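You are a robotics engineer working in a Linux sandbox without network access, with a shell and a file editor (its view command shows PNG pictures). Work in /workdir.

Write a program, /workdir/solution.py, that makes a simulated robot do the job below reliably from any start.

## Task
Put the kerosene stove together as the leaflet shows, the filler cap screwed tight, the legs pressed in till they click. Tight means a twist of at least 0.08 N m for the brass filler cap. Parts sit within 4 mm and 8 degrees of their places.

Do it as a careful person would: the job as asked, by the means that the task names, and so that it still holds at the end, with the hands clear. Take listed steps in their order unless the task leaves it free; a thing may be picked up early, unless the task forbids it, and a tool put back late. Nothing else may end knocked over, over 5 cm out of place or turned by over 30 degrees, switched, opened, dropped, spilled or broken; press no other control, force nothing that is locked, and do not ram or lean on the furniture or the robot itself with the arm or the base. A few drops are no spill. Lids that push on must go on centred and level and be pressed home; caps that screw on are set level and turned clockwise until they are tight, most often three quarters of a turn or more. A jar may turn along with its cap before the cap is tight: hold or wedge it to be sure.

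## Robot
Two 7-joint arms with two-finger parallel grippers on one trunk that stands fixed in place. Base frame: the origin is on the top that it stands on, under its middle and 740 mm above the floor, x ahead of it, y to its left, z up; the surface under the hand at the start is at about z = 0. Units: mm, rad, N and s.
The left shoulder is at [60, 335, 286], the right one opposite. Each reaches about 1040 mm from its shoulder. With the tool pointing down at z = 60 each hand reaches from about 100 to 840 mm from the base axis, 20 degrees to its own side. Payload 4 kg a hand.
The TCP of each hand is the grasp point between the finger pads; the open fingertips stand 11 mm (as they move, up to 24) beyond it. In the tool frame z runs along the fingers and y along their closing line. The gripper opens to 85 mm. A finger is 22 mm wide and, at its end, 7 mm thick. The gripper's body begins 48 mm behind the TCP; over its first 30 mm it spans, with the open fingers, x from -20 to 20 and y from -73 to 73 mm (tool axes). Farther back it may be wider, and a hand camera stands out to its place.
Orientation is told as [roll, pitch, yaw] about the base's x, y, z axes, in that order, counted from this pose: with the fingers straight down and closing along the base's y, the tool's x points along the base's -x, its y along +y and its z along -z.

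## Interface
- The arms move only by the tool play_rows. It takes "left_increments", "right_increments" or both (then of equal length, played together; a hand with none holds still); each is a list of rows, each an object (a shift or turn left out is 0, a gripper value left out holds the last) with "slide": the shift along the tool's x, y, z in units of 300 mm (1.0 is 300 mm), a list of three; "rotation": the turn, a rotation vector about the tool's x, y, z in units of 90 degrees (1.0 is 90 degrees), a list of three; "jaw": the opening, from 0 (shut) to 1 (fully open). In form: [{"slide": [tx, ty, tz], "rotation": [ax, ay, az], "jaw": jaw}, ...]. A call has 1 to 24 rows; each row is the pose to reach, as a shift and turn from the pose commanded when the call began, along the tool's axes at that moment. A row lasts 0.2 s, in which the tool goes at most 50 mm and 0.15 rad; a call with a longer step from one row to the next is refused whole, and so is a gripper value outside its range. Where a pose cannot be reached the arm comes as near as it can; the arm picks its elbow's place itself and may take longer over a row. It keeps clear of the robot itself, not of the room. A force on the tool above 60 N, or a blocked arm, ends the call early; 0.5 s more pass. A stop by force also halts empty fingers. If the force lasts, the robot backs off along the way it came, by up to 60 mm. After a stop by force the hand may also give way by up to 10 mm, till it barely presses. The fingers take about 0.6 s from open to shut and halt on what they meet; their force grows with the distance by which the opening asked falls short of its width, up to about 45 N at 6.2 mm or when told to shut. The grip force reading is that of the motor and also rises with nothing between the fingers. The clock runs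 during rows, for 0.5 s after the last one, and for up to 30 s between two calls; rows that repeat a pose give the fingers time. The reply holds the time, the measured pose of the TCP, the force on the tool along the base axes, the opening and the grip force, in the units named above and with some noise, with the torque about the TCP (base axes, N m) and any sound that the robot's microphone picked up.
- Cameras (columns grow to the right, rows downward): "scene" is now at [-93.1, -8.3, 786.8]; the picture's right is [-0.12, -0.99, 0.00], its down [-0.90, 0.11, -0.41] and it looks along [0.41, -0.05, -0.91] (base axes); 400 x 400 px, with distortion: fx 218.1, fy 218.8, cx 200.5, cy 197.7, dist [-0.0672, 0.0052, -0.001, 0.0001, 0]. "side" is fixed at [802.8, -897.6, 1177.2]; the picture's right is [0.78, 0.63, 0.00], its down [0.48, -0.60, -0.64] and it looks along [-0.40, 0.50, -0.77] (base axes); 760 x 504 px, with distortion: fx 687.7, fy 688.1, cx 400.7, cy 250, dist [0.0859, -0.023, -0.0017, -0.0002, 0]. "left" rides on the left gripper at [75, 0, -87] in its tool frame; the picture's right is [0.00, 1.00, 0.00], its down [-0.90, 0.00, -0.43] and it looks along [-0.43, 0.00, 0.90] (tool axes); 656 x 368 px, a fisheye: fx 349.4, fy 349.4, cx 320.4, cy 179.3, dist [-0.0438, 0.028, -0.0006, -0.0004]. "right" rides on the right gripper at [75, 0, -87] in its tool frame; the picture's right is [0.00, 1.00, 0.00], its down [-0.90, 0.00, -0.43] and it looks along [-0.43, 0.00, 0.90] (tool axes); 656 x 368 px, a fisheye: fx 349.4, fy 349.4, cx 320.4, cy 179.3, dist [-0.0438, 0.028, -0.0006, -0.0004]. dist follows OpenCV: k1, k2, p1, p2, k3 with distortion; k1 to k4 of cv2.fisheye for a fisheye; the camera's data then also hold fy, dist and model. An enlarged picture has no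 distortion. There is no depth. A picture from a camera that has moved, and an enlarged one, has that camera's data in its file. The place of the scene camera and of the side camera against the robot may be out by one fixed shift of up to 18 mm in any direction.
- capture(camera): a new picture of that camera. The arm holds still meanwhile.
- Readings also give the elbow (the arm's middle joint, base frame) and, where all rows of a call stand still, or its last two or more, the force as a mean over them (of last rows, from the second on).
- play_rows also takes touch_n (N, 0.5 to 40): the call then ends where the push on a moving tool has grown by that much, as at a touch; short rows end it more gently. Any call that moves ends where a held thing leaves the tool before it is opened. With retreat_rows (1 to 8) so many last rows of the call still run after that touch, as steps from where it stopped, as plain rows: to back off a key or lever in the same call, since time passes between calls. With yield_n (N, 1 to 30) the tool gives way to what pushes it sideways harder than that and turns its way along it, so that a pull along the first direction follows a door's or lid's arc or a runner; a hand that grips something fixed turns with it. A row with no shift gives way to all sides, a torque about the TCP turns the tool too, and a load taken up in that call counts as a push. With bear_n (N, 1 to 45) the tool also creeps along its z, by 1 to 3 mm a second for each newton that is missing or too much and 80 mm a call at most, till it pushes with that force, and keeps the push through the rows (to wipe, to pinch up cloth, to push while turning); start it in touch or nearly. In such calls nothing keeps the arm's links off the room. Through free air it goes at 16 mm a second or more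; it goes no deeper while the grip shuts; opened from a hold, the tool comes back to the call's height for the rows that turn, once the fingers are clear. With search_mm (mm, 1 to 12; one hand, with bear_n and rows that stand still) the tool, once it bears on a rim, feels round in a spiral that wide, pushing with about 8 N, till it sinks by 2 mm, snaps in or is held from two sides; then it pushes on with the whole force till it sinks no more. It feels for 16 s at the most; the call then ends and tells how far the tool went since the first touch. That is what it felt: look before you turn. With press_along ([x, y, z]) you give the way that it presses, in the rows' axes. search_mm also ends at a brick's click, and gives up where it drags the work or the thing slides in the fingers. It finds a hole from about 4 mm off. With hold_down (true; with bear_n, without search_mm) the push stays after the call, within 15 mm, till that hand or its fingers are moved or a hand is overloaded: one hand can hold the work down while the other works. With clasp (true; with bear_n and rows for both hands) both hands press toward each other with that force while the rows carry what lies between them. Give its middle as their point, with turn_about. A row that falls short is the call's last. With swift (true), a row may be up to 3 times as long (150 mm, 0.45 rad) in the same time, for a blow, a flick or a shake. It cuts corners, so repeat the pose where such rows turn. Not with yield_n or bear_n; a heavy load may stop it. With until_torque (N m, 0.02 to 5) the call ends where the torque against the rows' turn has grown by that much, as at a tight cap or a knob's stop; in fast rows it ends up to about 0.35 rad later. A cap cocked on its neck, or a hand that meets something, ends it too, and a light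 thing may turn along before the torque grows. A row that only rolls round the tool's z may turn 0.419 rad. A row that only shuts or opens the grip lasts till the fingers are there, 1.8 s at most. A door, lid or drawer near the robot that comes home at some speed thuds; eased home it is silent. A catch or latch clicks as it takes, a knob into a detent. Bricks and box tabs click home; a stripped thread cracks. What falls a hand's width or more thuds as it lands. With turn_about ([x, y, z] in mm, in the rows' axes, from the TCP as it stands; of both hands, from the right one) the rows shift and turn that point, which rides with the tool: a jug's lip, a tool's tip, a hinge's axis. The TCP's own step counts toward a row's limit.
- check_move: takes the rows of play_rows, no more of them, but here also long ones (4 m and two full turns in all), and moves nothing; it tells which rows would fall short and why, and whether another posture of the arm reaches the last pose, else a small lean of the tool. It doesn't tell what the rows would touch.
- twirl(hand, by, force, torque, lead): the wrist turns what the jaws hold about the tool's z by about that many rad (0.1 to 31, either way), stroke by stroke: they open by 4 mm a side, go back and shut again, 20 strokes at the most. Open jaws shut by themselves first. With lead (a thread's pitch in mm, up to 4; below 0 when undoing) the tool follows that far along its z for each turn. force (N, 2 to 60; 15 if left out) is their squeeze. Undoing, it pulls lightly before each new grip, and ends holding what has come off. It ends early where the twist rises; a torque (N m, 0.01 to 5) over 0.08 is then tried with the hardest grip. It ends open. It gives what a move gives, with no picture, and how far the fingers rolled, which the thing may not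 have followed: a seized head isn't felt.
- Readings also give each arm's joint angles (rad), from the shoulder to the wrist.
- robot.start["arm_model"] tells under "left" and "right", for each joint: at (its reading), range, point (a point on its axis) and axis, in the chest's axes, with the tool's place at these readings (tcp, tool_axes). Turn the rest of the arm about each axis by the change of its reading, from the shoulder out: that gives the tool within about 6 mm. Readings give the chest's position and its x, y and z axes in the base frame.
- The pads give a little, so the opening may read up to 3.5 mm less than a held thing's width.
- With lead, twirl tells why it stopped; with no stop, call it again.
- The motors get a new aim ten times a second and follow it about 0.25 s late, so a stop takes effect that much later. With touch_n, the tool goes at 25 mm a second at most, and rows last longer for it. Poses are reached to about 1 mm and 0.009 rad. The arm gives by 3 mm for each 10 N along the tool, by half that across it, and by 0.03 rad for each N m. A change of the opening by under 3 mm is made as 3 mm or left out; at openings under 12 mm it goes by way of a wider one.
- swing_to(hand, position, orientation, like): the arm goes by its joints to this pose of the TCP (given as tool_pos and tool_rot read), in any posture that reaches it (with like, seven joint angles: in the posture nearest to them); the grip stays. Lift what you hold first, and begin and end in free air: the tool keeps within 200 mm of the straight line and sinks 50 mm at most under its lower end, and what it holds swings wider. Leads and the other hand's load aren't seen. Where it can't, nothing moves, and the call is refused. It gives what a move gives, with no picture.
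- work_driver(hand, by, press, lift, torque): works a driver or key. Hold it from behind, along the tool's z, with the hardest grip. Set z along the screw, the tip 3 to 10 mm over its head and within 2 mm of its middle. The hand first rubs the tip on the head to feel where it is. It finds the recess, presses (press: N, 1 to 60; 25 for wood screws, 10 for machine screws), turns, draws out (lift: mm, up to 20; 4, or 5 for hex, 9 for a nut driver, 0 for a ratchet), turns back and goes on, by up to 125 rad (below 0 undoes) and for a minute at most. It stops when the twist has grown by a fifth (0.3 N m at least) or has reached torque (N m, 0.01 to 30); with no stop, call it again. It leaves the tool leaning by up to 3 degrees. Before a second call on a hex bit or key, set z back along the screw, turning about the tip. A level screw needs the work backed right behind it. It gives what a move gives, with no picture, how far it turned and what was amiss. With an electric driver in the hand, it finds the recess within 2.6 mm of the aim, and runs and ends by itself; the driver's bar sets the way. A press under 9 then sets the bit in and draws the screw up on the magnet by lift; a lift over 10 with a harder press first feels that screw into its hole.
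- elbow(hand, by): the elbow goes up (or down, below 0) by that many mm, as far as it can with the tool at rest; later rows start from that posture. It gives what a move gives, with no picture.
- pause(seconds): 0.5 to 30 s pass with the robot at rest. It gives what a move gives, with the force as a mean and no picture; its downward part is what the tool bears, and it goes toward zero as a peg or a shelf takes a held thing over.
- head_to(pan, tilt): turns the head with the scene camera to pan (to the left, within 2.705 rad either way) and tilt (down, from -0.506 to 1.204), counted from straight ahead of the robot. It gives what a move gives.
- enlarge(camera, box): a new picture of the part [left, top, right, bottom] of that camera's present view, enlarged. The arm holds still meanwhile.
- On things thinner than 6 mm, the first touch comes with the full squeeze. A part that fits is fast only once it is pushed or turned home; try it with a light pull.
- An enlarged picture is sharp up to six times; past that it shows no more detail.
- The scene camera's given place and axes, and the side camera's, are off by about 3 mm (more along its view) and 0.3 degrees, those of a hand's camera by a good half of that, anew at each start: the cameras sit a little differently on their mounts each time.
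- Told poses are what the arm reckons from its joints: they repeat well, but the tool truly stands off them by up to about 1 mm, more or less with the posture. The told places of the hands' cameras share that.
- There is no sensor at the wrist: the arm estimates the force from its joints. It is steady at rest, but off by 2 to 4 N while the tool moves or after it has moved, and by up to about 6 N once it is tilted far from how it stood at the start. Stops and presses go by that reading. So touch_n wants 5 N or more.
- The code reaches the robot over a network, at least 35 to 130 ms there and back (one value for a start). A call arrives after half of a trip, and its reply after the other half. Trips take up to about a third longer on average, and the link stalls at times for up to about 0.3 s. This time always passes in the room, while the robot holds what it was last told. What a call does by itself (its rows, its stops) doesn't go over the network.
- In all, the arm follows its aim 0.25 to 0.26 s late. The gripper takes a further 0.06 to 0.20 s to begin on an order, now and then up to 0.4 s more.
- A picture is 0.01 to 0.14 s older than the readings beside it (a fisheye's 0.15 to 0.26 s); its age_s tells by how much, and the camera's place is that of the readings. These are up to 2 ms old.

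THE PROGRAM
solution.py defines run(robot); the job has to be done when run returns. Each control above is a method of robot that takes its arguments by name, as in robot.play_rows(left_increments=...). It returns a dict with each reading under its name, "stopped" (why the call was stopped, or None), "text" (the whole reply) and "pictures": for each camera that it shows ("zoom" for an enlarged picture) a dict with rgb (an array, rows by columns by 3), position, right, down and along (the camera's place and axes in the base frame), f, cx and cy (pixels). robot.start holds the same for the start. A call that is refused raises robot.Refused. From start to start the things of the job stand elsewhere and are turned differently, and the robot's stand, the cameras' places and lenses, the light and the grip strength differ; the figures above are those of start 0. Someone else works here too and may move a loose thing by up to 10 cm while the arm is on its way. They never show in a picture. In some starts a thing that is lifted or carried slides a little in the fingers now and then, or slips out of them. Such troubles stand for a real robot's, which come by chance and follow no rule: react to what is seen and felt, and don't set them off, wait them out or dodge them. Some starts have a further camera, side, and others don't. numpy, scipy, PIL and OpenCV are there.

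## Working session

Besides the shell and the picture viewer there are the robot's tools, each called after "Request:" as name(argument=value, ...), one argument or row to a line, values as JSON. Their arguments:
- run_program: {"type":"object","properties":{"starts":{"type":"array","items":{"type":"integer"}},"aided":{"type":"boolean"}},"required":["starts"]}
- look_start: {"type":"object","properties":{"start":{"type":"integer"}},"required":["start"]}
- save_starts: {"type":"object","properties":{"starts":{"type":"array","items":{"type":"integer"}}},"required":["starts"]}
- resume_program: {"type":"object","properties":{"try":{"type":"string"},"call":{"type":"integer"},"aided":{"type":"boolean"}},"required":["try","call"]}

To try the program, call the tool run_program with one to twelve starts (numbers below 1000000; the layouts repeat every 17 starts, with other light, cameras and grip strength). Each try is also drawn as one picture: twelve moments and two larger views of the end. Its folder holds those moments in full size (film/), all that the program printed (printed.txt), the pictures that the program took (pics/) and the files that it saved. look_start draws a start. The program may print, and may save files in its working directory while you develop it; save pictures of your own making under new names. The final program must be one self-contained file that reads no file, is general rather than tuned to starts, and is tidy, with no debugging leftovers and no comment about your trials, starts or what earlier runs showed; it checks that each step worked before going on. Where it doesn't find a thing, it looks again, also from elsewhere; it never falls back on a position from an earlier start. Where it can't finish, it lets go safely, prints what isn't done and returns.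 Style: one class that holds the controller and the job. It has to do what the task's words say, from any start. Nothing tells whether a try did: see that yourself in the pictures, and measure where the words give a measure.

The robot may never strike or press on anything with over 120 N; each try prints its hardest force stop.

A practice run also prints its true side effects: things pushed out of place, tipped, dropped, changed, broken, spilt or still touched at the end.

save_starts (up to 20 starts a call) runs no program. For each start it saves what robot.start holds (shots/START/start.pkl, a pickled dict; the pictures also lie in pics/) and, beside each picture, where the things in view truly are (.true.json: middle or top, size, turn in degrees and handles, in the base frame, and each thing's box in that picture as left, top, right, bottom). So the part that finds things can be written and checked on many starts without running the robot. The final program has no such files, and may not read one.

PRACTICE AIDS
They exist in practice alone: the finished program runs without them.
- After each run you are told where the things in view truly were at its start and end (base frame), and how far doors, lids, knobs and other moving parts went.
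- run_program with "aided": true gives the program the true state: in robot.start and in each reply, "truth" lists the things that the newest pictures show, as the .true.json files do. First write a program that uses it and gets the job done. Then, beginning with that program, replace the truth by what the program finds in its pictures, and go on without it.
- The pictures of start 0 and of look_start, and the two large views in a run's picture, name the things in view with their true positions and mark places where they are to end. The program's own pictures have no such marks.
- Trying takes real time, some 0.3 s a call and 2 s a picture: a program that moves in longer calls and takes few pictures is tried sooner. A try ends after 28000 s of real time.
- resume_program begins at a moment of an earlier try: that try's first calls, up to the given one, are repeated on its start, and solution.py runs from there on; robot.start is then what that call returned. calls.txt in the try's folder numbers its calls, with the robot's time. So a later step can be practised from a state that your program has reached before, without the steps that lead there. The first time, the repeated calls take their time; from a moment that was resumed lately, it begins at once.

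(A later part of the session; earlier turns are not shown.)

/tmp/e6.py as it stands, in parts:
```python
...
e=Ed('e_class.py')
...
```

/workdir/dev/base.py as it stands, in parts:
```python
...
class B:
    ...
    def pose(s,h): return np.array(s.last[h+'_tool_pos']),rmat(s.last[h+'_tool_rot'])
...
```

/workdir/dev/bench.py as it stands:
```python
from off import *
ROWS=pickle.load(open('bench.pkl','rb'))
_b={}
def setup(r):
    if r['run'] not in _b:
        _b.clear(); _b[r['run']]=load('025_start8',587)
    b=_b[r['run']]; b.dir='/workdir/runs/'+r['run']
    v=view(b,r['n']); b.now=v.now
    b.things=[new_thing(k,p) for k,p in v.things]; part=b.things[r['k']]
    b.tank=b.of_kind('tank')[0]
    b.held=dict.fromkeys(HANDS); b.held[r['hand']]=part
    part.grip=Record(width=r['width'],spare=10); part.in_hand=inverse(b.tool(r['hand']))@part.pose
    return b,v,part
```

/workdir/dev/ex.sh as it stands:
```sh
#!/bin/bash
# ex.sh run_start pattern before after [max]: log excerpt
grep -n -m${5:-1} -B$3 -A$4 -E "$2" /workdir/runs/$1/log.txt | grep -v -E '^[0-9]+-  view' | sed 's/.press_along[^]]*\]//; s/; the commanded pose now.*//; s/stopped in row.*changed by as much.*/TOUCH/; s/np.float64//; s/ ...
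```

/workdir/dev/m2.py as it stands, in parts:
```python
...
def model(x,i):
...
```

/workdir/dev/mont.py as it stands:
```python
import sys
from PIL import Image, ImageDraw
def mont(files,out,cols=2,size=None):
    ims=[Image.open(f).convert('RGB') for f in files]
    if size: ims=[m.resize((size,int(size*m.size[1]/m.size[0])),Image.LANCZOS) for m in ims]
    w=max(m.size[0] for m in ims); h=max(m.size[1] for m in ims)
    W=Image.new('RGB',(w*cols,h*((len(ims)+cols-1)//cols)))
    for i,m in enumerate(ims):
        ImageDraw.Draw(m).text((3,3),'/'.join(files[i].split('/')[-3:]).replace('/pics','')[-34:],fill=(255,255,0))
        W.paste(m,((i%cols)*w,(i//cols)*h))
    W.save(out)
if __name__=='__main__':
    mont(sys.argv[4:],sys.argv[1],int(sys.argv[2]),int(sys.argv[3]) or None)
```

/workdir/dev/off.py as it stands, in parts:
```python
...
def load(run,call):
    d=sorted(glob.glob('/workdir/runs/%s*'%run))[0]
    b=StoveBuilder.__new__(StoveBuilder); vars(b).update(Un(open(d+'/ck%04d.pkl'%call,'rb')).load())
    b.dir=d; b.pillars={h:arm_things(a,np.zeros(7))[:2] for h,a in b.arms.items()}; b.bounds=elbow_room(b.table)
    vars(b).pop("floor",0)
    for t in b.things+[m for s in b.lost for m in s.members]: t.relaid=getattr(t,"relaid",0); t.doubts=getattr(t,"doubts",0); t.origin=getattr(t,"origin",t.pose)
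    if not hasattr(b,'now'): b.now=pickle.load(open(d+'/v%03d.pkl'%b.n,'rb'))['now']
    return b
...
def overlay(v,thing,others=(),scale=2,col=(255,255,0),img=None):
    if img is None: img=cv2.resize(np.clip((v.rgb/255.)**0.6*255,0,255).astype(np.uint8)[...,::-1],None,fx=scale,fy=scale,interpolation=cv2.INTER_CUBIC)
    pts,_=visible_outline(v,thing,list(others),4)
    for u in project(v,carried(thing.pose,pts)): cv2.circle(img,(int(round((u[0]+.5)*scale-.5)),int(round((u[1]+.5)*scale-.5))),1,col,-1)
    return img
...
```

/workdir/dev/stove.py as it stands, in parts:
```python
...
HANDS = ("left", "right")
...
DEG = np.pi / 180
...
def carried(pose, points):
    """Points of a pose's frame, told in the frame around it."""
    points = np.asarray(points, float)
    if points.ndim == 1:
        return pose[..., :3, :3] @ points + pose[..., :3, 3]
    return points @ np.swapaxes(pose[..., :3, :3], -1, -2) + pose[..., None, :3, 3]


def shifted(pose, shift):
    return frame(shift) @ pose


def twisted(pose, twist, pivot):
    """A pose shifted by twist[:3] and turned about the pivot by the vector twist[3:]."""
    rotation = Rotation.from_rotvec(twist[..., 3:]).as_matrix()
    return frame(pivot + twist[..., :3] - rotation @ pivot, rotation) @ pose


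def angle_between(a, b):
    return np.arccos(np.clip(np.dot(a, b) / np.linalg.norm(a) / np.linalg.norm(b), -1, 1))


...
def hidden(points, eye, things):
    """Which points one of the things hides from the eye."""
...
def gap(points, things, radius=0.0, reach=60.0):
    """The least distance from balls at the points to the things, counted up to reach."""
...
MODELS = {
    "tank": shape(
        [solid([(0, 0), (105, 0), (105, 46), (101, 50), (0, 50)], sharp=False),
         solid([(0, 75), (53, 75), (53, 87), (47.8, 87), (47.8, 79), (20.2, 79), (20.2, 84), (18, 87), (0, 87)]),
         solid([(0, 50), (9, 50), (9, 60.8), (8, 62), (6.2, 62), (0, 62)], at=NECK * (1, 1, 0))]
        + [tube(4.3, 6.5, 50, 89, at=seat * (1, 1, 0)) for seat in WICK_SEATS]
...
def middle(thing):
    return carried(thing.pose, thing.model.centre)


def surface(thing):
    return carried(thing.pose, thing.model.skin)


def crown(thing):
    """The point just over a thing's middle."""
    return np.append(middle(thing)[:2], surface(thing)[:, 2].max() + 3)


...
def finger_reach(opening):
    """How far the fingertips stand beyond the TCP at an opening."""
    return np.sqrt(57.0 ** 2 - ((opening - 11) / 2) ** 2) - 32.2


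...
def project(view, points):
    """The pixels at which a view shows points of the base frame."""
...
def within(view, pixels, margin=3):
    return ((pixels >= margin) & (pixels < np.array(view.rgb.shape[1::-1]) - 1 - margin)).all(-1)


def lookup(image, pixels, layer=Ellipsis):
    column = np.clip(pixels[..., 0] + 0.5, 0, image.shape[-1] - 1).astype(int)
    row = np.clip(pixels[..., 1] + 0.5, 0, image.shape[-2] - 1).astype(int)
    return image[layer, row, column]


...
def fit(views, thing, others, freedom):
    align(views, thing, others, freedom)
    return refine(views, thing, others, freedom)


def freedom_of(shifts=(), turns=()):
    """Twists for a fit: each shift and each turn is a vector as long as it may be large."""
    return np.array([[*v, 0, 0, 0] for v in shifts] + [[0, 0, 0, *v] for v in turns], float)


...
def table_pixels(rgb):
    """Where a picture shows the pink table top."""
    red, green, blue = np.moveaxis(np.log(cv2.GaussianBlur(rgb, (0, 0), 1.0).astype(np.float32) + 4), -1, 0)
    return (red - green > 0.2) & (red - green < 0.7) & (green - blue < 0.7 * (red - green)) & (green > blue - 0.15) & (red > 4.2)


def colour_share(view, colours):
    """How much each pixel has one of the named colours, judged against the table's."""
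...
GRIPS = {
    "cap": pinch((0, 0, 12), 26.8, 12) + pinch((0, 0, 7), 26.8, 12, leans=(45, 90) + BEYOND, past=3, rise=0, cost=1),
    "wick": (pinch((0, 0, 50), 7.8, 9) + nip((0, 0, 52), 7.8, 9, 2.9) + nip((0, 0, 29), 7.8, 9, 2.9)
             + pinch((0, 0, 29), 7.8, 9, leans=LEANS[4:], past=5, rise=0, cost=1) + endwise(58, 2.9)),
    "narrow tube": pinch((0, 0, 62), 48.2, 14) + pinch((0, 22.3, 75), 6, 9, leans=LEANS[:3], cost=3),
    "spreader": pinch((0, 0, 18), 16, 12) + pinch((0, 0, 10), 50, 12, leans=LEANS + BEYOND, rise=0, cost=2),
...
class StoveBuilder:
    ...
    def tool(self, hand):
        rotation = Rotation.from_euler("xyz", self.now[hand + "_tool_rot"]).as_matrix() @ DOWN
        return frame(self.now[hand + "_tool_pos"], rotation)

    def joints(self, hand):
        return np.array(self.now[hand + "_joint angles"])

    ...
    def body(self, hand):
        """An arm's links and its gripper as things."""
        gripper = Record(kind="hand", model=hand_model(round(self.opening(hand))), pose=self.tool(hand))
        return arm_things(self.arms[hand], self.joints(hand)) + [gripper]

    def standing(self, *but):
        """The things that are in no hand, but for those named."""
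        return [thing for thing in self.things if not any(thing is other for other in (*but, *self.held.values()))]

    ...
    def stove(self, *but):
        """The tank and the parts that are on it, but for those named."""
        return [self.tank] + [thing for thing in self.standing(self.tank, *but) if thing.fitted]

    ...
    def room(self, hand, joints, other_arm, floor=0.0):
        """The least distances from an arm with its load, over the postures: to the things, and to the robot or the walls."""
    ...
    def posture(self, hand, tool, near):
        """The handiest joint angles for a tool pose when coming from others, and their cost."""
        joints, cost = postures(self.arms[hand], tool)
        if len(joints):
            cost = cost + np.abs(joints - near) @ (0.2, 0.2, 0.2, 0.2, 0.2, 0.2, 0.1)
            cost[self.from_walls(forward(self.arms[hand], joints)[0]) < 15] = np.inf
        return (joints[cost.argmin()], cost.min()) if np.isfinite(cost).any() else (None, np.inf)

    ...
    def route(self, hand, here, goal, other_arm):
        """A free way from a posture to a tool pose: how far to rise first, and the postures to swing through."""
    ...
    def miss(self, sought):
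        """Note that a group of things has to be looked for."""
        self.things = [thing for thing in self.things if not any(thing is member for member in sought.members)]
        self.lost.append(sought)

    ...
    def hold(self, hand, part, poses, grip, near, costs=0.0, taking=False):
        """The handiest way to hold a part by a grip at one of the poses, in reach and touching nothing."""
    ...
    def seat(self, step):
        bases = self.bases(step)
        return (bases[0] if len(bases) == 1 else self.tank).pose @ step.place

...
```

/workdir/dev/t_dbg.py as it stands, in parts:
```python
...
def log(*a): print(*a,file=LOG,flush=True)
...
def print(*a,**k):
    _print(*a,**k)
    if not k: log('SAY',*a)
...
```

```bash
cd /workdir/dev; cat > x1.py <<'E'
from bench import *
ims=[]
for run,n in (('022_start8',114),('020_start5',110),('025_start12',94),('025_start15',125),('024_start9',75),('025_start14',52),('025_start16',40),('022_start8',61)):
    r=[r for r in ROWS if r['run']==run and r['n']==n][0]
    b,v,part=setup(r); tool=b.tool(r['hand']); x,y,z=tool[:3,:3].T
    seen=Record(model=part.model,pose=part.pose)
    s=fit([v],seen,b.standing(),freedom_of([1.2*x,1.8*y,1.2*z,Z]))
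    px=project(v,surface(seen)); c=(px.min(0)+px.max(0))/2; h=(px.max(0)-px.min(0)).max()/2+25
    im=overlay(v,seen,b.standing(),4)
    im=cv2.getRectSubPix(im,(int(8*h*0.6),int(8*h)),tuple(c*4))
    ims.append(cv2.resize(im,(420,700),interpolation=cv2.INTER_AREA))
    p=project(v,carried(seen.pose,seen.model.core)).round().astype(int)
    t=table_pixels(v.rgb); ref=np.median(np.log(v.rgb[t]+4.),0) if t.mean()>0.02 else np.log([180,128,118])
    print(run,n,t.mean().round(2),np.exp(ref),np.percentile(np.log(v.rgb[p[:,1],p[:,0]]+4.)-ref,[10,50,90],axis=0).ravel(), r['truth'] and (r['truth']['centre']-middle(seen)).round(1))
cv2.imwrite('/tmp/m.png',np.vstack([np.hstack(ims[:4]),np.hstack(ims[4:])]))
E
python3 x1.py
```

```text
022_start8 114 0.26 [182. 143. 126.] [-2.43 -2.08 -2.   -2.16 -1.63 -1.72 -1.62 -1.35 -1.25] [ 0.1 -0.7  2. ]
020_start5 110 0.18 [152. 118. 112.] [-2.63 -2.37 -2.33 -1.73 -1.48 -1.4  -1.41 -1.19 -1.16] [0.7 0.2 1.2]
025_start12 94 0.18 [177. 138. 128.] [-2.99 -2.74 -2.77 -2.02 -1.6  -1.67 -1.71 -1.46 -1.39] [1.6 0.5 1.6]
025_start15 125 0.25 [200. 156. 140.] [-2.91 -2.66 -2.55 -1.8  -1.41 -1.37 -1.4  -0.96 -1.03] [ 1.9 -0.   0.2]
024_start9 75 0.2 [140.  99.  87.] [-1.26 -1.07 -1.17 -0.49 -0.33 -0.41 -0.27 -0.06 -0.11] [1.  1.4 0.4]
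025_start14 52 0.0 [180. 128. 118.] [-0.66 -0.34 -0.36 -0.21  0.12  0.07 -0.07  0.26  0.21] [-0.1  0.5 -0.2]
025_start16 40 0.04 [178. 140. 129.] [-1.38 -1.28 -1.53 -0.5  -0.39 -0.58 -0.34 -0.21 -0.37] [-0.9  0.5  0.6]
022_start8 61 0.15 [203. 157. 140.] [-1.51 -1.3  -1.41 -0.67 -0.54 -0.64 -0.53 -0.36 -0.46] [-1.  -0.1 -1.1]
```

View /tmp/m.png

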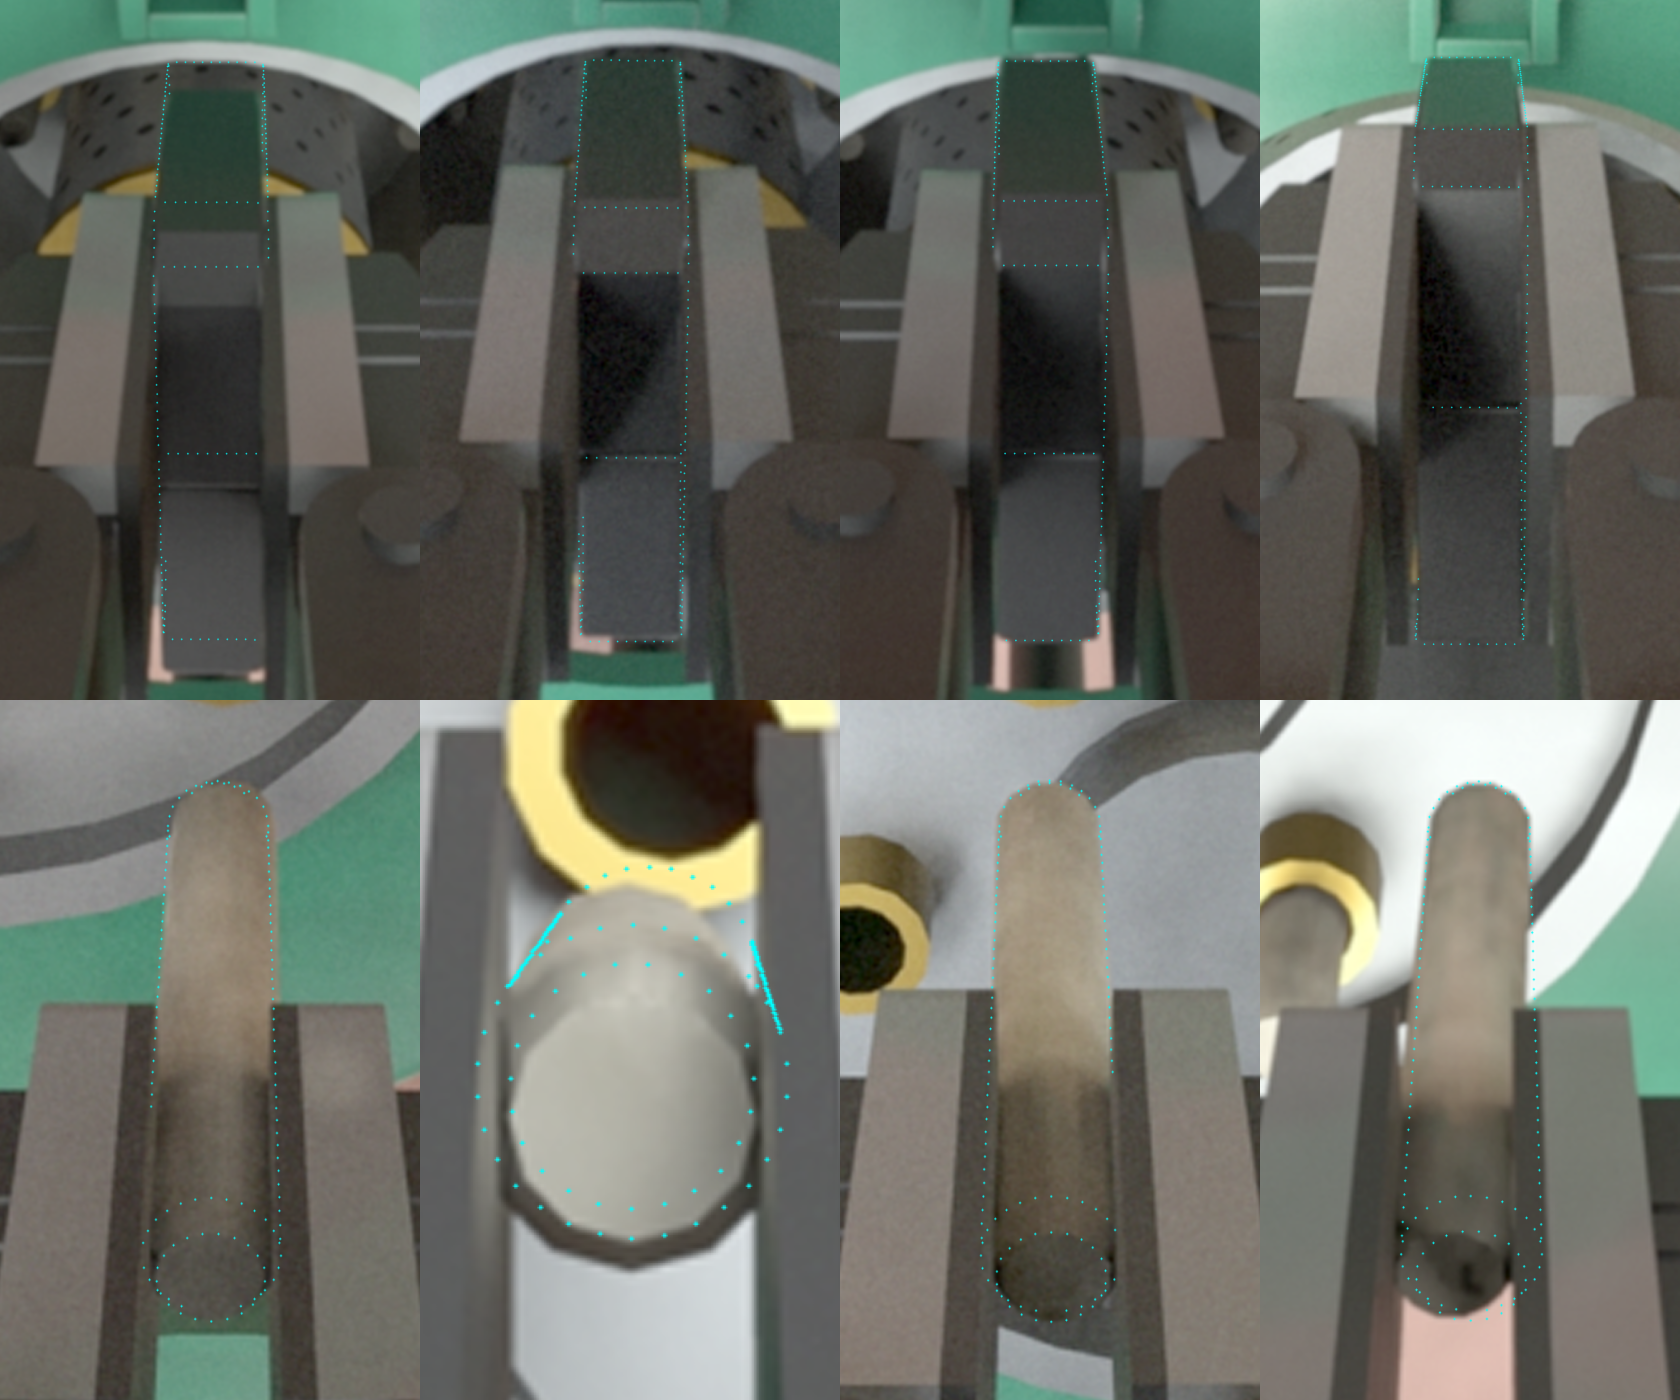

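```bash
cd /workdir/dev; cp -r src src_025; cat > x2.py <<'E'
from bench import *
import stove,collections,sys
_outline=stove.outline
def outline(model,eye,spacing):
    cross=getattr(model,'crosswise',None)
    if cross is None: return _outline(model,eye,spacing)
    p,d=_outline(model,eye,spacing*0.7)
    keep=(np.abs(d@cross)>0.5)|(np.arange(len(p))%4==0)
    return p[keep],d[keep]
stove.outline=outline
def colour(v,seen,others):
    pts=carried(seen.pose,seen.model.core); px=project(v,pts); ok=within(v,px)
    ok[ok]=~hidden(pts[ok],v.pose[:3,3],[*v.robot,*others])
    cols=('steel',) if seen.model.size==58 else seen.model.colours
    return (lookup(colour_share(v,cols),px[ok]).sum()+1)/(ok.sum()+1)
def hyps(b,hand,view,part):
    tool=b.tool(hand); x,y,z=tool[:3,:3].T
    tips,across=carried(tool,(0,0,finger_reach(part.grip.width)-7)),np.cross(y,Z)
    model=Record(**vars(part.model),crosswise=y@part.pose[:3,:3])
    above=surface(part)[:,2].max()-tips[2]+7
    out=[]
    for slid,swung in [(0,0.0)]+[(s,w) for w in (0.0,-0.25,0.25,-0.5,0.5) for s in range(3,int(min(above,45))+4,8)]:
        seen=Record(model=model,pose=twisted(shifted(part.pose,-slid*Z),np.append(0*y,swung*y),tips))
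        slide,swing,rock=(4.5,0.14,0.03+slid/400) if slid else (1.2,0.015,0.012)
        turns=[np.append(np.cross(a,middle(seen)-tips),a) for a in (swing*y,rock*across)]
        s=fit([view],seen,b.standing(),np.vstack([freedom_of([1.2*x,1.8*y,1.2*z,slide*Z]),*turns]))
        out.append((s,colour(view,seen,b.standing()),slid,swung,seen.pose,gap(surface(seen),b.standing())))
    return out,tips,y
if __name__=='__main__':
    part_no=int(sys.argv[1]); rng=np.random.default_rng(part_no); res=[]; count=collections.Counter()
    for i,r in enumerate(ROWS):
        if not r['first'] or i%2!=part_no: continue
        count[r['kind']]+=1
        special=(r['run'],r['n']) in [('022_start3',87),('022_start6',115),('023_start4',77),('025_start4',100),('025_start14',52),('022_start8',114)]
        if not special and (count[r['kind']]-1)%{'wick':4,'rest':1,'leg':3}.get(r['kind'],3): continue
        b,v,part=setup(r); t=time.time()
        real,tips,y=hyps(b,r['hand'],v,part); prior=part.pose
        base=real[0][4]; slid=rng.uniform(3,min(30,max(4,tips[2]-surface(part)[:,2].min()))); sw=rng.uniform(-25,25)*DEG*(rng.random()<0.5)
        part.pose=shifted(twisted(prior,np.append(0*y,-sw*y),tips),slid*Z)
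        syn,_,_=hyps(b,r['hand'],v,part)
        res.append(dict(r=r,real=real,syn=syn,prior=prior,synprior=part.pose,slid=slid,sw=sw,tips=tips,y=y))
        print(r['run'],r['n'],r['kind'],len(real),'%.1f'%(time.time()-t),flush=True)
    pickle.dump(res,open('/tmp/syn%d.pkl'%part_no,'wb'))
E
export OMP_NUM_THREADS=1 OPENBLAS_NUM_THREADS=1; (timeout 560 python3 x2.py 0 > /tmp/s0.txt 2>&1 & timeout 560 python3 x2.py 1 > /tmp/s1.txt 2>&1; wait); tail -3 /tmp/s0.txt /tmp/s1.txt; wc -l /tmp/s?.txt
```

```text
  81 /tmp/s0.txt
  87 /tmp/s1.txt
 168 totaltail: option used in invalid context -- 3
```

```bash
cd /workdir/dev; tail -n 2 /tmp/s0.txt; cat > x3.py <<'E'
from bench import *
import collections
res=pickle.load(open('/tmp/syn0.pkl','rb'))+pickle.load(open('/tmp/syn1.pkl','rb'))
def err(model,a,b):
    foot=np.zeros(3); e=carried(a,foot)-carried(b,foot)
    if a[2,2]<0.5: pass
    return np.linalg.norm(e[:2]),abs(e[2]),angle_between(a[:3,2],b[:3,2])/DEG
def choose(h,accept,pen,ps,pw,cw):
    sc=[s*(1-cw*(1-c))-(pen+ps*sl+pw*abs(sw) if sl else 0)-0.1*(g<-2) for s,c,sl,sw,_,g in h]
    if sc[0]>accept: return 0,sc[0]
    k=int(np.argmax(sc)); return k,sc[k]
SL=[('022_start3',87),('022_start6',115),('023_start4',77),('025_start4',100),('025_start8',116)]
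for accept,pen,ps,pw,cw in [(0.47,0.08,0,0,0),(0.47,0.08,0,0,1),(0.4,0.1,0,0.1,1),(0.5,0.1,0,0.1,1),(0.45,0.15,0,0.1,1),(9,0.12,0,0.1,1),(0.5,0.15,0,0.1,2)]:
    fp=collections.Counter(); miss=collections.Counter(); n=collections.Counter(); ex=[]
    for x in res:
        r=x['r']; m=MODELS[r['kind']]
        if (r['run'],r['n']) in SL: continue
        n[r['kind']]+=1; base=x['real'][0][4]
        k,s=choose(x['real'],accept,pen,ps,pw,cw); e=err(m,x['real'][k][4],base)
        if e[0]>2.5 or e[1]>3.5 or e[2]>4: fp[r['kind']]+=1; ex.append((r['run'],r['n']))
        k,s=choose(x['syn'],accept,pen,ps,pw,cw); e=err(m,x['syn'][k][4],base)
        if e[0]>2 or e[1]>3.5 or e[2]>4: miss[r['kind']]+=1
    print((accept,pen,ps,pw,cw),'FP',dict(fp),'MISS',dict(miss),ex)
print(dict(n))
for x in res:
    r=x['r']
    if (r['run'],r['n']) in SL+[('025_start14',52),('022_start8',114)]:
        print(r['run'],r['n'],r['kind'],r['truth'] and (r['truth']['centre'],r['truth']['tilt']))
        for s,c,sl,sw,p,g in [x['real'][0]]+sorted(x['real'][1:],key=lambda h:-h[0]*h[1])[:3]: print('    %.2f %.2f'%(s,c),sl,sw,carried(p,MODELS[r['kind']].centre),round(angle_between(p[:3,2],Z)/DEG,1),round(g,1))
for kind in n:
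    A=np.array([x['real'][0][:2] for x in res if x['r']['kind']==kind and (x['r']['run'],x['r']['n']) not in SL]); B=np.array([x['syn'][0][:2] for x in res if x['r']['kind']==kind])
    print(kind,'unslid',np.percentile(A[:,0],[0,10,50]),np.percentile(A[:,1],[0,10,50]),'wrong prior',np.percentile(B[:,0],[50,90,100]))
E
python3 x3.py
```

```text
025_start8 96 rest 16 6.0
025_start8 113 rest 16 4.3
(0.47, 0.08, 0, 0, 0) FP {'wick': 2, 'rest': 2} MISS {'wick': 10, 'rest': 14, 'ring': 1} [('024_start9', 59), ('022_start8', 114), ('024_start13', 106), ('025_start8', 52)]
(0.47, 0.08, 0, 0, 1) FP {'rest': 2, 'wick': 1} MISS {'rest': 12, 'wick': 8, 'ring': 1} [('022_start8', 114), ('024_start13', 106), ('025_start8', 52)]
(0.4, 0.1, 0, 0.1, 1) FP {'rest': 1, 'wick': 1} MISS {'rest': 15, 'wick': 7, 'ring': 1} [('022_start8', 114), ('025_start8', 52)]
(0.5, 0.1, 0, 0.1, 1) FP {'rest': 2, 'wick': 1} MISS {'rest': 13, 'wick': 7, 'ring': 1} [('022_start8', 114), ('024_start13', 106), ('025_start8', 52)]
(0.45, 0.15, 0, 0.1, 1) FP {} MISS {'rest': 14, 'wick': 12, 'spreader': 2, 'ring': 1} []
(9, 0.12, 0, 0.1, 1) FP {'rest': 2} MISS {'rest': 13, 'wick': 11, 'ring': 1} [('022_start8', 114), ('024_start13', 106)]
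(0.5, 0.15, 0, 0.1, 2) FP {'rest': 1} MISS {'rest': 14, 'wick': 14, 'spreader': 2, 'ring': 1} [('024_start13', 106)]
{'cap': 10, 'wick': 42, 'spreader': 10, 'narrow tube': 9, 'wide tube': 8, 'leg': 21, 'rest': 56, 'ring': 7}
023_start4 77 narrow tube ([269.0, 102.0, 154.0], 25)
    0.17 0.90 0 0.0 [253.09  97.31 165.46] 0.4 17.7
    0.77 1.00 11 0.25 [268.01 101.94 153.9 ] 25.5 1.7
    0.52 1.00 19 0.25 [268.89 102.13 154.77] 23.5 2.3
    0.52 1.00 19 0.5 [268.91 102.15 154.79] 23.4 2.2
022_start3 87 wide tube ([467.0, -63.0, 139.0], 3)
    0.39 0.92 0 0.0 [467.43 -63.67 142.99] 1.0 2.6
    0.81 0.95 11 0.0 [465.99 -64.15 138.49] 2.9 2.4
    0.81 0.95 3 0.0 [465.99 -64.15 138.49] 2.9 2.4
    0.82 0.93 11 0.25 [465.98 -64.17 138.45] 2.9 2.4
022_start6 115 spreader ([245.0, 130.0, 192.0], 0)
    0.33 0.97 0 0.0 [246.68 132.16 193.82] 1.3 21.7
    0.48 0.97 11 -0.25 [245.26 131.   191.13] 0.5 19.3
    0.48 0.97 3 0.0 [245.3  131.08 191.27] 0.7 19.3
    0.48 0.97 3 0.25 [245.37 130.92 191.24] 0.3 19.5
022_start8 114 rest ([255.0, 29.0, 221.0], 1)
    0.24 1.00 0 0.0 [254.51  29.59 219.72] 0.9 13.4
    0.40 1.00 11 -0.25 [258.58  29.47 215.61] 10.5 7.3
    0.39 1.00 3 -0.25 [255.37  29.8  221.54] 11.8 12.0
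    0.39 1.00 19 -0.5 [271.71  29.57 213.8 ] 47.3 18.2
025_start14 52 wick ([301.0, -7.0, 133.0], 1)
    0.51 1.00 0 0.0 [301.82  -7.85 133.54] 0.7 15.5
    0.38 1.00 11 -0.25 [311.18  -7.59 120.21] 15.9 5.6
    0.37 1.00 11 -0.5 [311.39  -7.59 119.73] 16.3 5.1
    0.36 1.00 3 -0.25 [309.42  -7.6  130.52] 15.1 15.6
025_start4 100 leg None
    0.16 0.93 0 0.0 [244.48  32.48 157.27] 1.5 19.0
    0.52 1.00 35 0.0 [241.77  26.79 120.7 ] 5.9 -0.4
    0.51 1.00 35 0.25 [241.96  27.13 119.85] 6.1 -0.6
    0.38 1.00 43 0.25 [242.05  27.   117.14] 5.2 -2.0
025_start8 116 rest ([200.0, 28.0, 218.0], 48)
    0.29 0.98 0 0.0 [201.82  27.98 218.01] 0.3 13.2
    0.49 1.00 19 0.5 [211.46  28.12 200.82] 25.1 -0.4
    0.45 1.00 19 0.0 [203.19  27.86 205.4 ] 6.9 0.5
    0.44 1.00 19 0.25 [203.49  27.87 205.93] 8.0 0.9
cap unslid [0.59 0.61 0.67] [0.92 0.92 0.94] wrong prior [0.2  0.43 0.73]
wick unslid [0.26 0.43 0.5 ] [0.55 0.74 0.98] wrong prior [0.21 0.38 0.46]
spreader unslid [0.31 0.4  0.48] [0.93 0.96 1.  ] wrong prior [0.12 0.41 0.48]
narrow tube unslid [0.7  0.71 0.74] [0.95 0.96 0.97] wrong prior [0.16 0.42 0.72]
wide tube unslid [0.73 0.74 0.77] [0.93 0.93 0.95] wrong prior [0.22 0.31 0.37]
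leg unslid [0.49 0.51 0.58] [1. 1. 1.] wrong prior [0.19 0.29 0.53]
rest unslid [0.24 0.45 0.59] [0.88 0.99 1.  ] wrong prior [0.26 0.41 0.65]
ring unslid [0.36 0.5  0.64] [0.96 0.97 0.98] wrong prior [0.31 0.68 0.69]
```

```bash
cd /workdir/dev; python3 - <<'E'
import pickle,cv2,numpy as np
for n in (104,105):
    d=pickle.load(open('/workdir/runs/025_start8/v%03d.pkl'%n,'rb'))
    im=cv2.imdecode(d['png'],1)[...,::-1]
    cv2.imwrite('/tmp/r%03d.png'%n,im); print(n,im.shape,d['table'].round())
E
python3 mont.py /tmp/m.png 2 700 /tmp/r104.png /tmp/r105.png; for d in ../runs/02[2-5]*; do grep -H -A1 'ZOOM' $d/log.txt | grep -E 'ZOOM' | sed -E 's/.*runs.([0-9]+_start[0-9]+).log.txt.search (.*) ZOOM \[\(([0-9.]+), ([0-9.]+), [0-9.]+, (\[[^]]*\]).*/\2|\3|\4|\1|\5/'; done | awk -F'|' '$2>0.17 && $2<0.42' | sort | column -t -s'|' | head -120
```

```text
104 (368, 656, 3) [[ -98.  657.]
 [ -97. -608.]
 [ 780. -608.]
 [ 780.  658.]]
105 (467, 467, 3) [[ -98.  657.]
 [ -97. -608.]
 [ 780. -608.]
 [ 780.  658.]]bash: column: command not found
```

View /tmp/m.png

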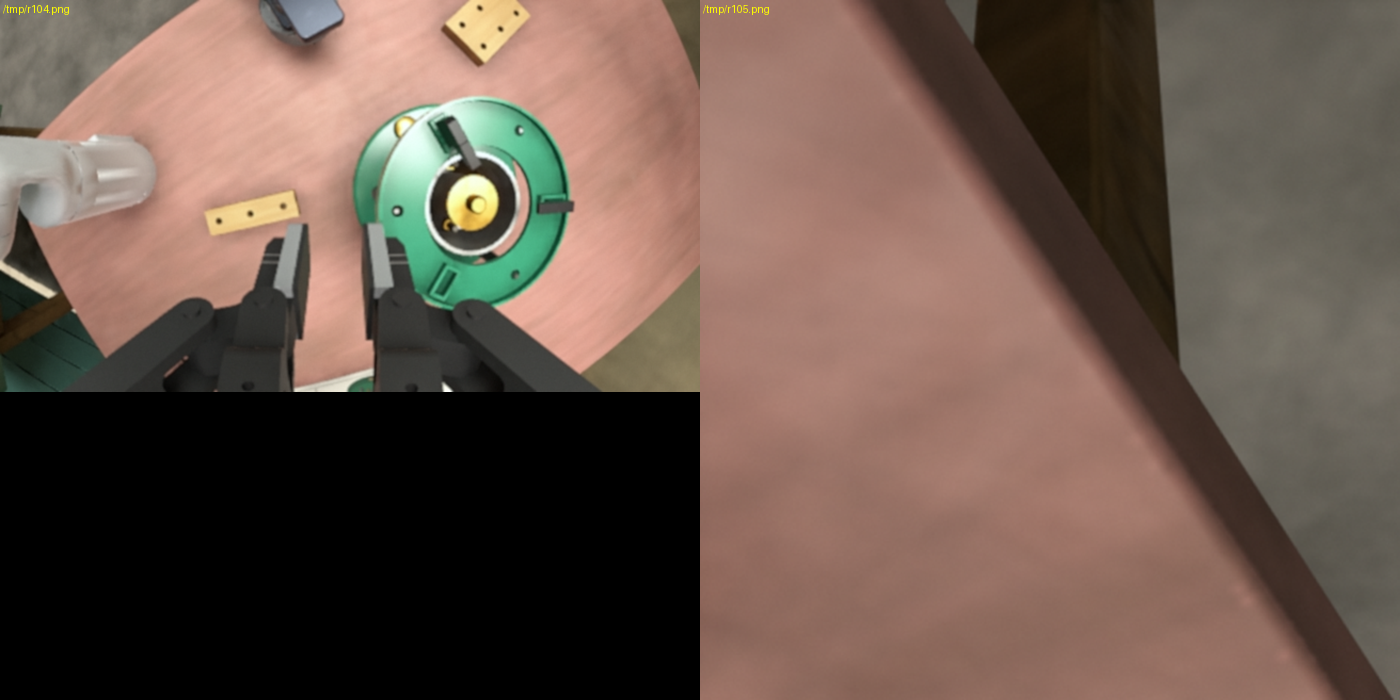

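```bash
cd /workdir/dev; for d in ../runs/02[2-5]*; do grep -H 'ZOOM' $d/log.txt | sed -E 's/.*runs.([0-9]+_start[0-9]+).log.txt.search (.*) ZOOM \[\(([0-9.]+), ([0-9.]+), [0-9.]+, (\[[^]]*\]).*/\2|\3|\4|\1|\5/'; done > /tmp/z.txt; python3 - <<'E'
import collections,numpy as np
R=[l.strip().split('|') for l in open('/tmp/z.txt') if l.count('|')==4]
D=collections.defaultdict(list)
for k,m,s,r,p in R: D[k].append((float(m),float(s),r,p))
for k,v in D.items():
    m=np.array([x[0] for x in v]); print(k,len(v),'>0.2:',np.percentile(m[m>0.2],[0,10,25,50,100]).round(2) if (m>0.2).any() else '')
    for x in sorted(v):
        if 0.17<x[0]<0.36: print('     ',x)
E
```

```text
tank 58 >0.2: [0.31 0.34 0.4  0.43 0.51]
      (0.31, 0.52, '022_start6', '[255.0, 135.0, 79.0]')
      (0.31, 0.55, '022_start6', '[255.0, 135.0, 79.0]')
      (0.32, 0.55, '022_start6', '[255.0, 135.0, 79.0]')
      (0.33, 0.56, '022_start6', '[255.0, 135.0, 80.0]')
      (0.33, 0.56, '022_start6', '[255.0, 136.0, 79.0]')
      (0.35, 0.61, '023_start4', '[280.0, 71.0, 54.0]')
leg block 27 >0.2: [0.22 0.32 0.35 0.37 0.53]
      (0.22, 0.41, '024_start4', '[272.0, -199.0, 71.0]')
      (0.25, 0.42, '023_start0', '[141.0, -206.0, 71.0]')
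      (0.32, 0.59, '022_start8', '[202.0, -190.0, 71.0]')
      (0.32, 0.67, '023_start2', '[116.0, -166.0, 71.0]')
      (0.35, 0.63, '023_start4', '[240.0, -140.0, 71.0]')
      (0.35, 0.63, '024_start11', '[225.0, -210.0, 71.0]')
      (0.35, 0.67, '023_start6', '[123.0, -16.0, 71.0]')
      (0.35, 0.67, '024_start6', '[123.0, -16.0, 71.0]')
      (0.35, 0.7, '024_start12', '[223.0, -198.0, 71.0]')
wick block 32 >0.2: [0.25 0.26 0.28 0.3  0.37]
      (0.25, 0.49, '024_start4', '[245.0, 319.0, 31.0]')
      (0.26, 0.48, '024_start4', '[260.0, 340.0, 31.0]')
      (0.26, 0.6, '025_start8', '[135.0, 218.0, 31.0]')
      (0.26, 0.61, '023_start3', '[300.0, -242.0, 31.0]')
      (0.26, 0.65, '025_start14', '[107.0, 205.0, 31.0]')
      (0.27, 0.63, '025_start15', '[196.0, 241.0, 31.0]')
      (0.28, 0.57, '025_start12', '[220.0, 281.0, 31.0]')
      (0.28, 0.61, '024_start11', '[177.0, 124.0, 31.0]')
      (0.28, 0.68, '022_start1', '[167.0, 67.0, 31.0]')
      (0.29, 0.6, '025_start16', '[254.0, 244.0, 31.0]')
      (0.29, 0.65, '022_start8', '[134.0, 219.0, 31.0]')
      (0.29, 0.65, '023_start0', '[167.0, 135.0, 31.0]')
      (0.3, 0.55, '024_start4', '[245.0, 319.0, 31.0]')
      (0.3, 0.59, '025_start4', '[247.0, 319.0, 31.0]')
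      (0.3, 0.67, '022_start6', '[156.0, 279.0, 31.0]')
      (0.3, 0.67, '023_start6', '[157.0, 279.0, 31.0]')
      (0.3, 0.67, '024_start6', '[156.0, 279.0, 31.0]')
      (0.31, 0.56, '024_start4', '[245.0, 319.0, 31.0]')
      (0.31, 0.64, '024_start12', '[219.0, 278.0, 31.0]')
      (0.31, 0.64, '024_start9', '[284.0, 261.0, 31.0]')
      (0.32, 0.56, '024_start4', '[245.0, 319.0, 31.0]')
      (0.33, 0.67, '023_start2', '[343.0, 213.0, 31.0]')
      (0.33, 0.67, '023_start7', '[368.0, 156.0, 31.0]')
      (0.34, 0.62, '024_start13', '[169.0, 241.0, 31.0]')
      (0.34, 0.67, '023_start4', '[246.0, 316.0, 31.0]')
narrow tube 37 >0.2: [0.31 0.33 0.35 0.38 0.6 ]
      (0.31, 0.68, '024_start9', '[318.0, 422.0, 40.0]')
      (0.32, 0.72, '024_start4', '[321.0, 406.0, 40.0]')
      (0.33, 0.67, '023_start4', '[311.0, 415.0, 24.0]')
      (0.33, 0.8, '023_start2', '[264.0, 348.0, 40.0]')
      (0.34, 0.64, '024_start12', '[375.0, 238.0, 40.0]')
      (0.34, 0.75, '024_start11', '[272.0, 355.0, 40.0]')
      (0.35, 0.68, '023_start4', '[312.0, 414.0, 24.0]')
      (0.35, 0.7, '022_start3', '[33.0, 163.0, 40.0]')
spreader 46 >0.2: [0.21 0.36 0.4  0.46 0.56]
      (0.21, 0.79, '025_start8', '[249.0, 501.0, 12.0]')
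      (0.31, 0.78, '025_start14', '[256.0, 348.0, 12.0]')
      (0.35, 0.57, '024_start6', '[40.0, 432.0, 12.0]')
cap 42 >0.2: [0.34 0.4  0.41 0.44 0.62]
      (0.18, 0.31, '022_start8', '[769.0, -324.0, 9.0]')
      (0.18, 0.31, '022_start8', '[771.0, -325.0, 9.0]')
      (0.34, 0.51, '024_start9', '[141.0, 357.0, 9.0]')
rest 204 >0.2: [0.21 0.38 0.43 0.48 0.57]
      (0.18, 0.27, '024_start9', '[754.0, -77.0, 9.0]')
      (0.18, 0.34, '023_start7', '[557.0, 176.0, 15.0]')
      (0.18, 0.34, '023_start7', '[557.0, 177.0, 15.0]')
      (0.18, 0.36, '025_start12', '[766.0, 116.0, 4.0]')
      (0.18, 0.37, '025_start12', '[765.0, 57.0, 4.0]')
      (0.18, 0.39, '024_start9', '[338.0, -640.0, 15.0]')
      (0.19, 0.28, '024_start4', '[246.0, -101.0, 15.0]')
      (0.19, 0.42, '024_start9', '[787.0, 231.0, 15.0]')
      (0.21, 0.34, '024_start9', '[307.0, -614.0, 15.0]')
      (0.21, 0.39, '024_start12', '[227.0, -207.0, 15.0]')
      (0.22, 0.46, '024_start4', '[239.0, -117.0, 15.0]')
      (0.22, 0.51, '024_start9', '[790.0, 230.0, 15.0]')
      (0.23, 0.42, '024_start12', '[243.0, -181.0, 15.0]')
      (0.25, 0.45, '025_start8', '[139.0, -607.0, 15.0]')
      (0.26, 0.43, '024_start4', '[237.0, -137.0, 15.0]')
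      (0.27, 0.44, '022_start8', '[785.0, 24.0, 15.0]')
      (0.3, 0.52, '024_start4', '[231.0, -76.0, 15.0]')
      (0.34, 0.54, '023_start2', '[149.0, -263.0, 15.0]')
ring 26 >0.2: [0.33 0.38 0.41 0.43 0.49]
      (0.33, 0.61, '022_start1', '[381.0, -349.0, 7.0]')
      (0.35, 0.61, '022_start8', '[377.0, -206.0, 7.0]')
wide tube 23 >0.2: [0.24 0.27 0.27 0.29 0.41]
      (0.24, 0.63, '024_start9', '[534.0, 203.0, 44.0]')
      (0.25, 0.62, '024_start11', '[459.0, 261.0, 44.0]')
      (0.27, 0.68, '023_start3', '[189.0, -1.0, 44.0]')
      (0.27, 0.7, '022_start6', '[362.0, 407.0, 44.0]')
      (0.27, 0.7, '024_start6', '[362.0, 407.0, 44.0]')
      (0.27, 0.71, '023_start6', '[363.0, 407.0, 44.0]')
      (0.27, 0.73, '022_start3', '[190.0, -1.0, 44.0]')
      (0.28, 0.63, '024_start13', '[339.0, 378.0, 44.0]')
      (0.28, 0.66, '023_start4', '[458.0, 394.0, 44.0]')
      (0.28, 0.66, '024_start4', '[458.0, 393.0, 44.0]')
      (0.28, 0.68, '023_start2', '[457.0, 368.0, 44.0]')
      (0.29, 0.68, '023_start0', '[505.0, 226.0, 44.0]')
      (0.31, 0.74, '023_start7', '[522.0, 214.0, 44.0]')
      (0.34, 0.72, '022_start8', '[403.0, 384.0, 44.0]')
      (0.34, 0.72, '025_start8', '[403.0, 385.0, 44.0]')
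      (0.35, 0.68, '024_start12', '[483.0, 331.0, 44.0]')
leg 10 >0.2: [0.24 0.26 0.27 0.28 0.38]
      (0.24, 0.42, '025_start4', '[103.0, 38.0, 8.0]')
      (0.26, 0.44, '025_start4', '[103.0, 38.0, 8.0]')
      (0.27, 0.46, '025_start4', '[103.0, 38.0, 8.0]')
      (0.27, 0.46, '025_start4', '[103.0, 38.0, 8.0]')
      (0.28, 0.4, '025_start4', '[103.0, 39.0, 8.0]')
      (0.28, 0.53, '025_start4', '[103.0, 40.0, 8.0]')
      (0.31, 0.54, '025_start4', '[102.0, 37.0, 8.0]')
      (0.33, 0.55, '025_start4', '[102.0, 37.0, 8.0]')
```

```bash
cd /workdir/dev; W=200 ./ex.sh 025_start14 'no free way' 8 14; cat pl.py; awk -F'|' '$2>0.09 && $2<0.2 && $3>0.5' /tmp/z.txt
```

```text
TRUTH [('narrow flame tube', [292.0, 28.0, 119.0], 128.0, 0)] mine [293.25  27.99 118.92]
CHECKPOINT 360 step 8 spreader try 1 clock 653.1
PLAN spreader [256.02 347.93  12.5 ] 1 ('right', (4.6), 28, 'tilts', 0, 0) 1.8s
  #361 658.6 swing l [435.6, 265.9, 260.0] [-0.007, 0.01, -2.965] F [0.7, 0.2, -0.3] w 62.4  [0.171, 0.218, -0.003, 1.768, 0.012, 1.147, -0.356] 
  #362 661.2 swing l [370.5, 530.0, 325.1] [-0.003, 0.005, -2.269] F [0.1, -1.3, 1.3] w 62.4  [-0.56, 0.145, 0.012, 1.642, 0.002, 1.351, -0.3] 
  #363 663.7 swing l [147.1, 663.7, 391.5] [0.003, 0.001, -1.571] F [-0.2, -0.5, 1.2] w 62.4  [-1.243, 0.07, 0.086, 1.515, -0.009, 1.555, -0.241] 
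  #364 665.1 play_ r [388.7, -423.5, 391.2] [0.0, 0.0, -0.785] F [1.0, 1.2, 0.2] w 62.4   
  #365 666.2 swing l [147.7, 663.7, 391.1] [0.002, 0.001, -1.573] F [0.1, -0.5, 1.1] w 62.4  [-1.243, 0.072, 0.086, 1.517, -0.007, 1.555, -0.243] 
473:SAY the right hand has no free way
CHECKPOINT 365 step 8 spreader try 2 clock 666.2
PLAN spreader [256.02 347.93  12.5 ] 1 ('right', (4.7), 28, 'tilts', 0, 0) 1.7s
  #366 668.9 play_ r [388.7, -423.5, 391.2] [0.0, 0.0, -0.785] F [0.9, 1.3, 0.1] w 62.4   
  #367 670.0 swing l [147.7, 663.7, 391.1] [0.002, 0.001, -1.573] F [0.1, -0.4, 1.2] w 62.4  [-1.243, 0.072, 0.086, 1.517, -0.007, 1.555, -0.243] 
SAY the right hand has no free way
CHECKPOINT 367 step 8 spreader try 3 clock 670.0
PLAN spreader [256.02 347.93  12.5 ] 1 ('right', (4.7), 28, 'tilts', 0, 0) 1.7s
  #368 672.8 play_ r [388.7, -423.5, 391.2] [0.0, 0.0, -0.785] F [0.9, 1.3, 0.1] w 62.4   
  #369 673.9 swing l [147.7, 663.7, 391.1] [0.002, 0.001, -1.573] F [-0.1, -0.6, 1.3] w 62.4  [-1.243, 0.072, 0.086, 1.517, -0.007, 1.555, -0.243] 
SAY the right hand has no free way
CHECKPOINT 369 step 8 spreader try 4 clock 673.9
PLAN spreader [256.02 347.93  12.5 ] 1 ('right', (4.8), 28, 'tilts', 0, 0) 1.8s
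  #370 676.8 play_ r [388.7, -423.5, 391.2] [0.0, 0.0, -0.785] F [1.0, 1.3, 0.1] w 62.4   
  #371 677.9 swing l [147.7, 663.7, 391.1] [0.002, 0.001, -1.573] F [-0.2, -0.7, 1.3] w 62.4  [-1.243, 0.072, 0.086, 1.517, -0.007, 1.555, -0.243] 
"""replan every checkpoint of a run offline"""
from off import *
import glob
for run in sys.argv[1:]:
    d=glob.glob('/workdir/runs/%s'%run)[0]; seen=set()
    for l in open(d+'/log.txt'):
        m=re.match(r'CHECKPOINT (\d+) step (\d+) .* try 1 ',l)
        if not m: continue
        b=load(run,int(m[1])); step=b.steps[int(m[2])]; b.shunned=[]
        t=time.process_time()
        try:
            part,p,aside=b.choose(step,b.seat(step))
            print(run,step.kind,middle(part).round(),p.hand,'%.1f'%p.cost,'aside' if aside else '',p.put.pose[:3,3].round() if aside else '',round(angle_between(p.take.tool[:3,2],-Z)/DEG),round(angle_between(p.put.tool[:3,2],-Z)/DEG),'%.1fs'%(time.process_time()-t))
        except RuntimeError as e: print(run,step.kind,e)
spreader|0.13|0.82|025_start15|[271.0, 415.0, 12.0]
spreader|0.11|0.83|025_start15|[271.0, 415.0, 12.0]
spreader|0.1|0.81|025_start15|[271.0, 415.0, 12.0]
```

```bash
cd /workdir/dev; ls ../runs/025_start14/*.png ../runs/025_start14/film | head -30; grep FOUND ../runs/025_start14/log.txt | cut -c1-900
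```

```text
../runs/025_start14/film.png

../runs/025_start14/film:
00_0s.png
01_25s.png
02_53s.png
03_103s.png
04_139s.png
05_175s.png
06_228s.png
07_295s.png
08_376s.png
09_492s.png
10_608s.png
11_713s.png
FOUND [('leaflet', [610.0, -268.0, 0.0]), ('leg block', [124.0, -139.0, 0.0]), ('leg', [139.0, -97.0, 6.0]), ('leg', [124.0, -139.0, 6.0]), ('leg', [110.0, -182.0, 6.0]), ('tank', [292.0, 27.0, -0.0]), ('wick block', [107.0, 205.0, 0.0]), ('wick', [107.0, 160.0, 4.0]), ('wick', [71.0, 178.0, 4.0]), ('wick', [125.0, 196.0, 4.0]), ('wick', [89.0, 214.0, 4.0]), ('wick', [143.0, 232.0, 4.0]), ('wick', [107.0, 250.0, 4.0]), ('ring', [377.0, -207.0, 0.0]), ('wide tube', [388.0, 333.0, 0.0]), ('narrow tube', [421.0, 201.0, 0.0]), ('spreader', [256.0, 348.0, 0.0]), ('cap', [488.0, 440.0, 0.0]), ('rest', [270.0, -431.0, 0.0]), ('rest', [223.0, -298.0, 0.0]), ('rest', [133.0, -283.0, 0.0])] LOST []
```

```bash
cd /workdir/dev; cat > x1.py <<'E'
from off import *
b=load('025_start14',365); b.shunned=[]
step=b.steps[8]
part,p,aside=b.choose(step,b.seat(step)); hand=p.hand; grip=p.grip
print(hand,p.take.tool,p.take.joints,p.take.way, b.joints('left'))
part.pose=p.take.pose
tips = carried(part.pose @ grip.tool, (0, 0, finger_reach(grip.width))); way=p.take.way
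clear = min(((surface(part) - tips) @ way).max(), 45) + 8
goal=shifted(part.pose @ grip.tool, way * (clear + max(62, 115 - crown(part)[2])))
print(goal[:3,3], b.goals[-1][1][:3,3])
for name,other in (('pillar',b.pillars['left']),('body',b.body('left'))):
    for g in (shifted(p.take.tool,70*way),goal):
        j=b.posture(hand,g,b.joints(hand))[0]
        print(name,g[:3,3],j,b.room(hand,j,other),b.route(hand,b.joints(hand),g,other) is not None)
for gi,g in enumerate(GRIPS['spreader']):
    if g.tool[2,2]<-0.8:
        for h in HANDS:
            t=b.hold(h,part,[part.pose],g,b.joints(h),taking=True); print(gi,h,t and (round(t.cost,1),t.joints))
E
python3 x1.py
```

```text
right [[ -0.71  -0.71   0.   256.02]
 [ -0.71   0.71   0.   347.93]
 [  0.     0.    -1.    24.36]
 [  0.     0.     0.     1.  ]] [ 1.29  1.27  0.    0.56 -0.    1.32  2.64] [0. 0. 1.] [-1.24  0.07  0.09  1.52 -0.01  1.55 -0.24]
[256.02 347.93 141.36] [256.02 347.93 141.36]
pillar [256.02 347.93  94.36] [ 1.29  1.21  0.    0.47 -0.    1.47  2.64] [48.2  51.67] TrueTraceback (most recent call last):
  File "/workdir/dev/x1.py", line 14, in <module>
    print(name,g[:3,3],j,b.room(hand,j,other),b.route(hand,b.joints(hand),g,other) is not None)
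                         ~~~~~~^^^^^^^^^^^^^^
  File "/workdir/dev/stove.py", line 1125, in room
    places, tools = forward(self.arms[hand], joints)
                    ~~~~~~~^^^^^^^^^^^^^^^^^^^^^^^^^
  File "/workdir/dev/stove.py", line 876, in forward
    rotation = rotation @ turn(arm.axes[joint], joints[:, joint])
                                                ~~~~~~^^^^^^^^^^
IndexError: index 1 is out of bounds for axis 1 with size 1
```

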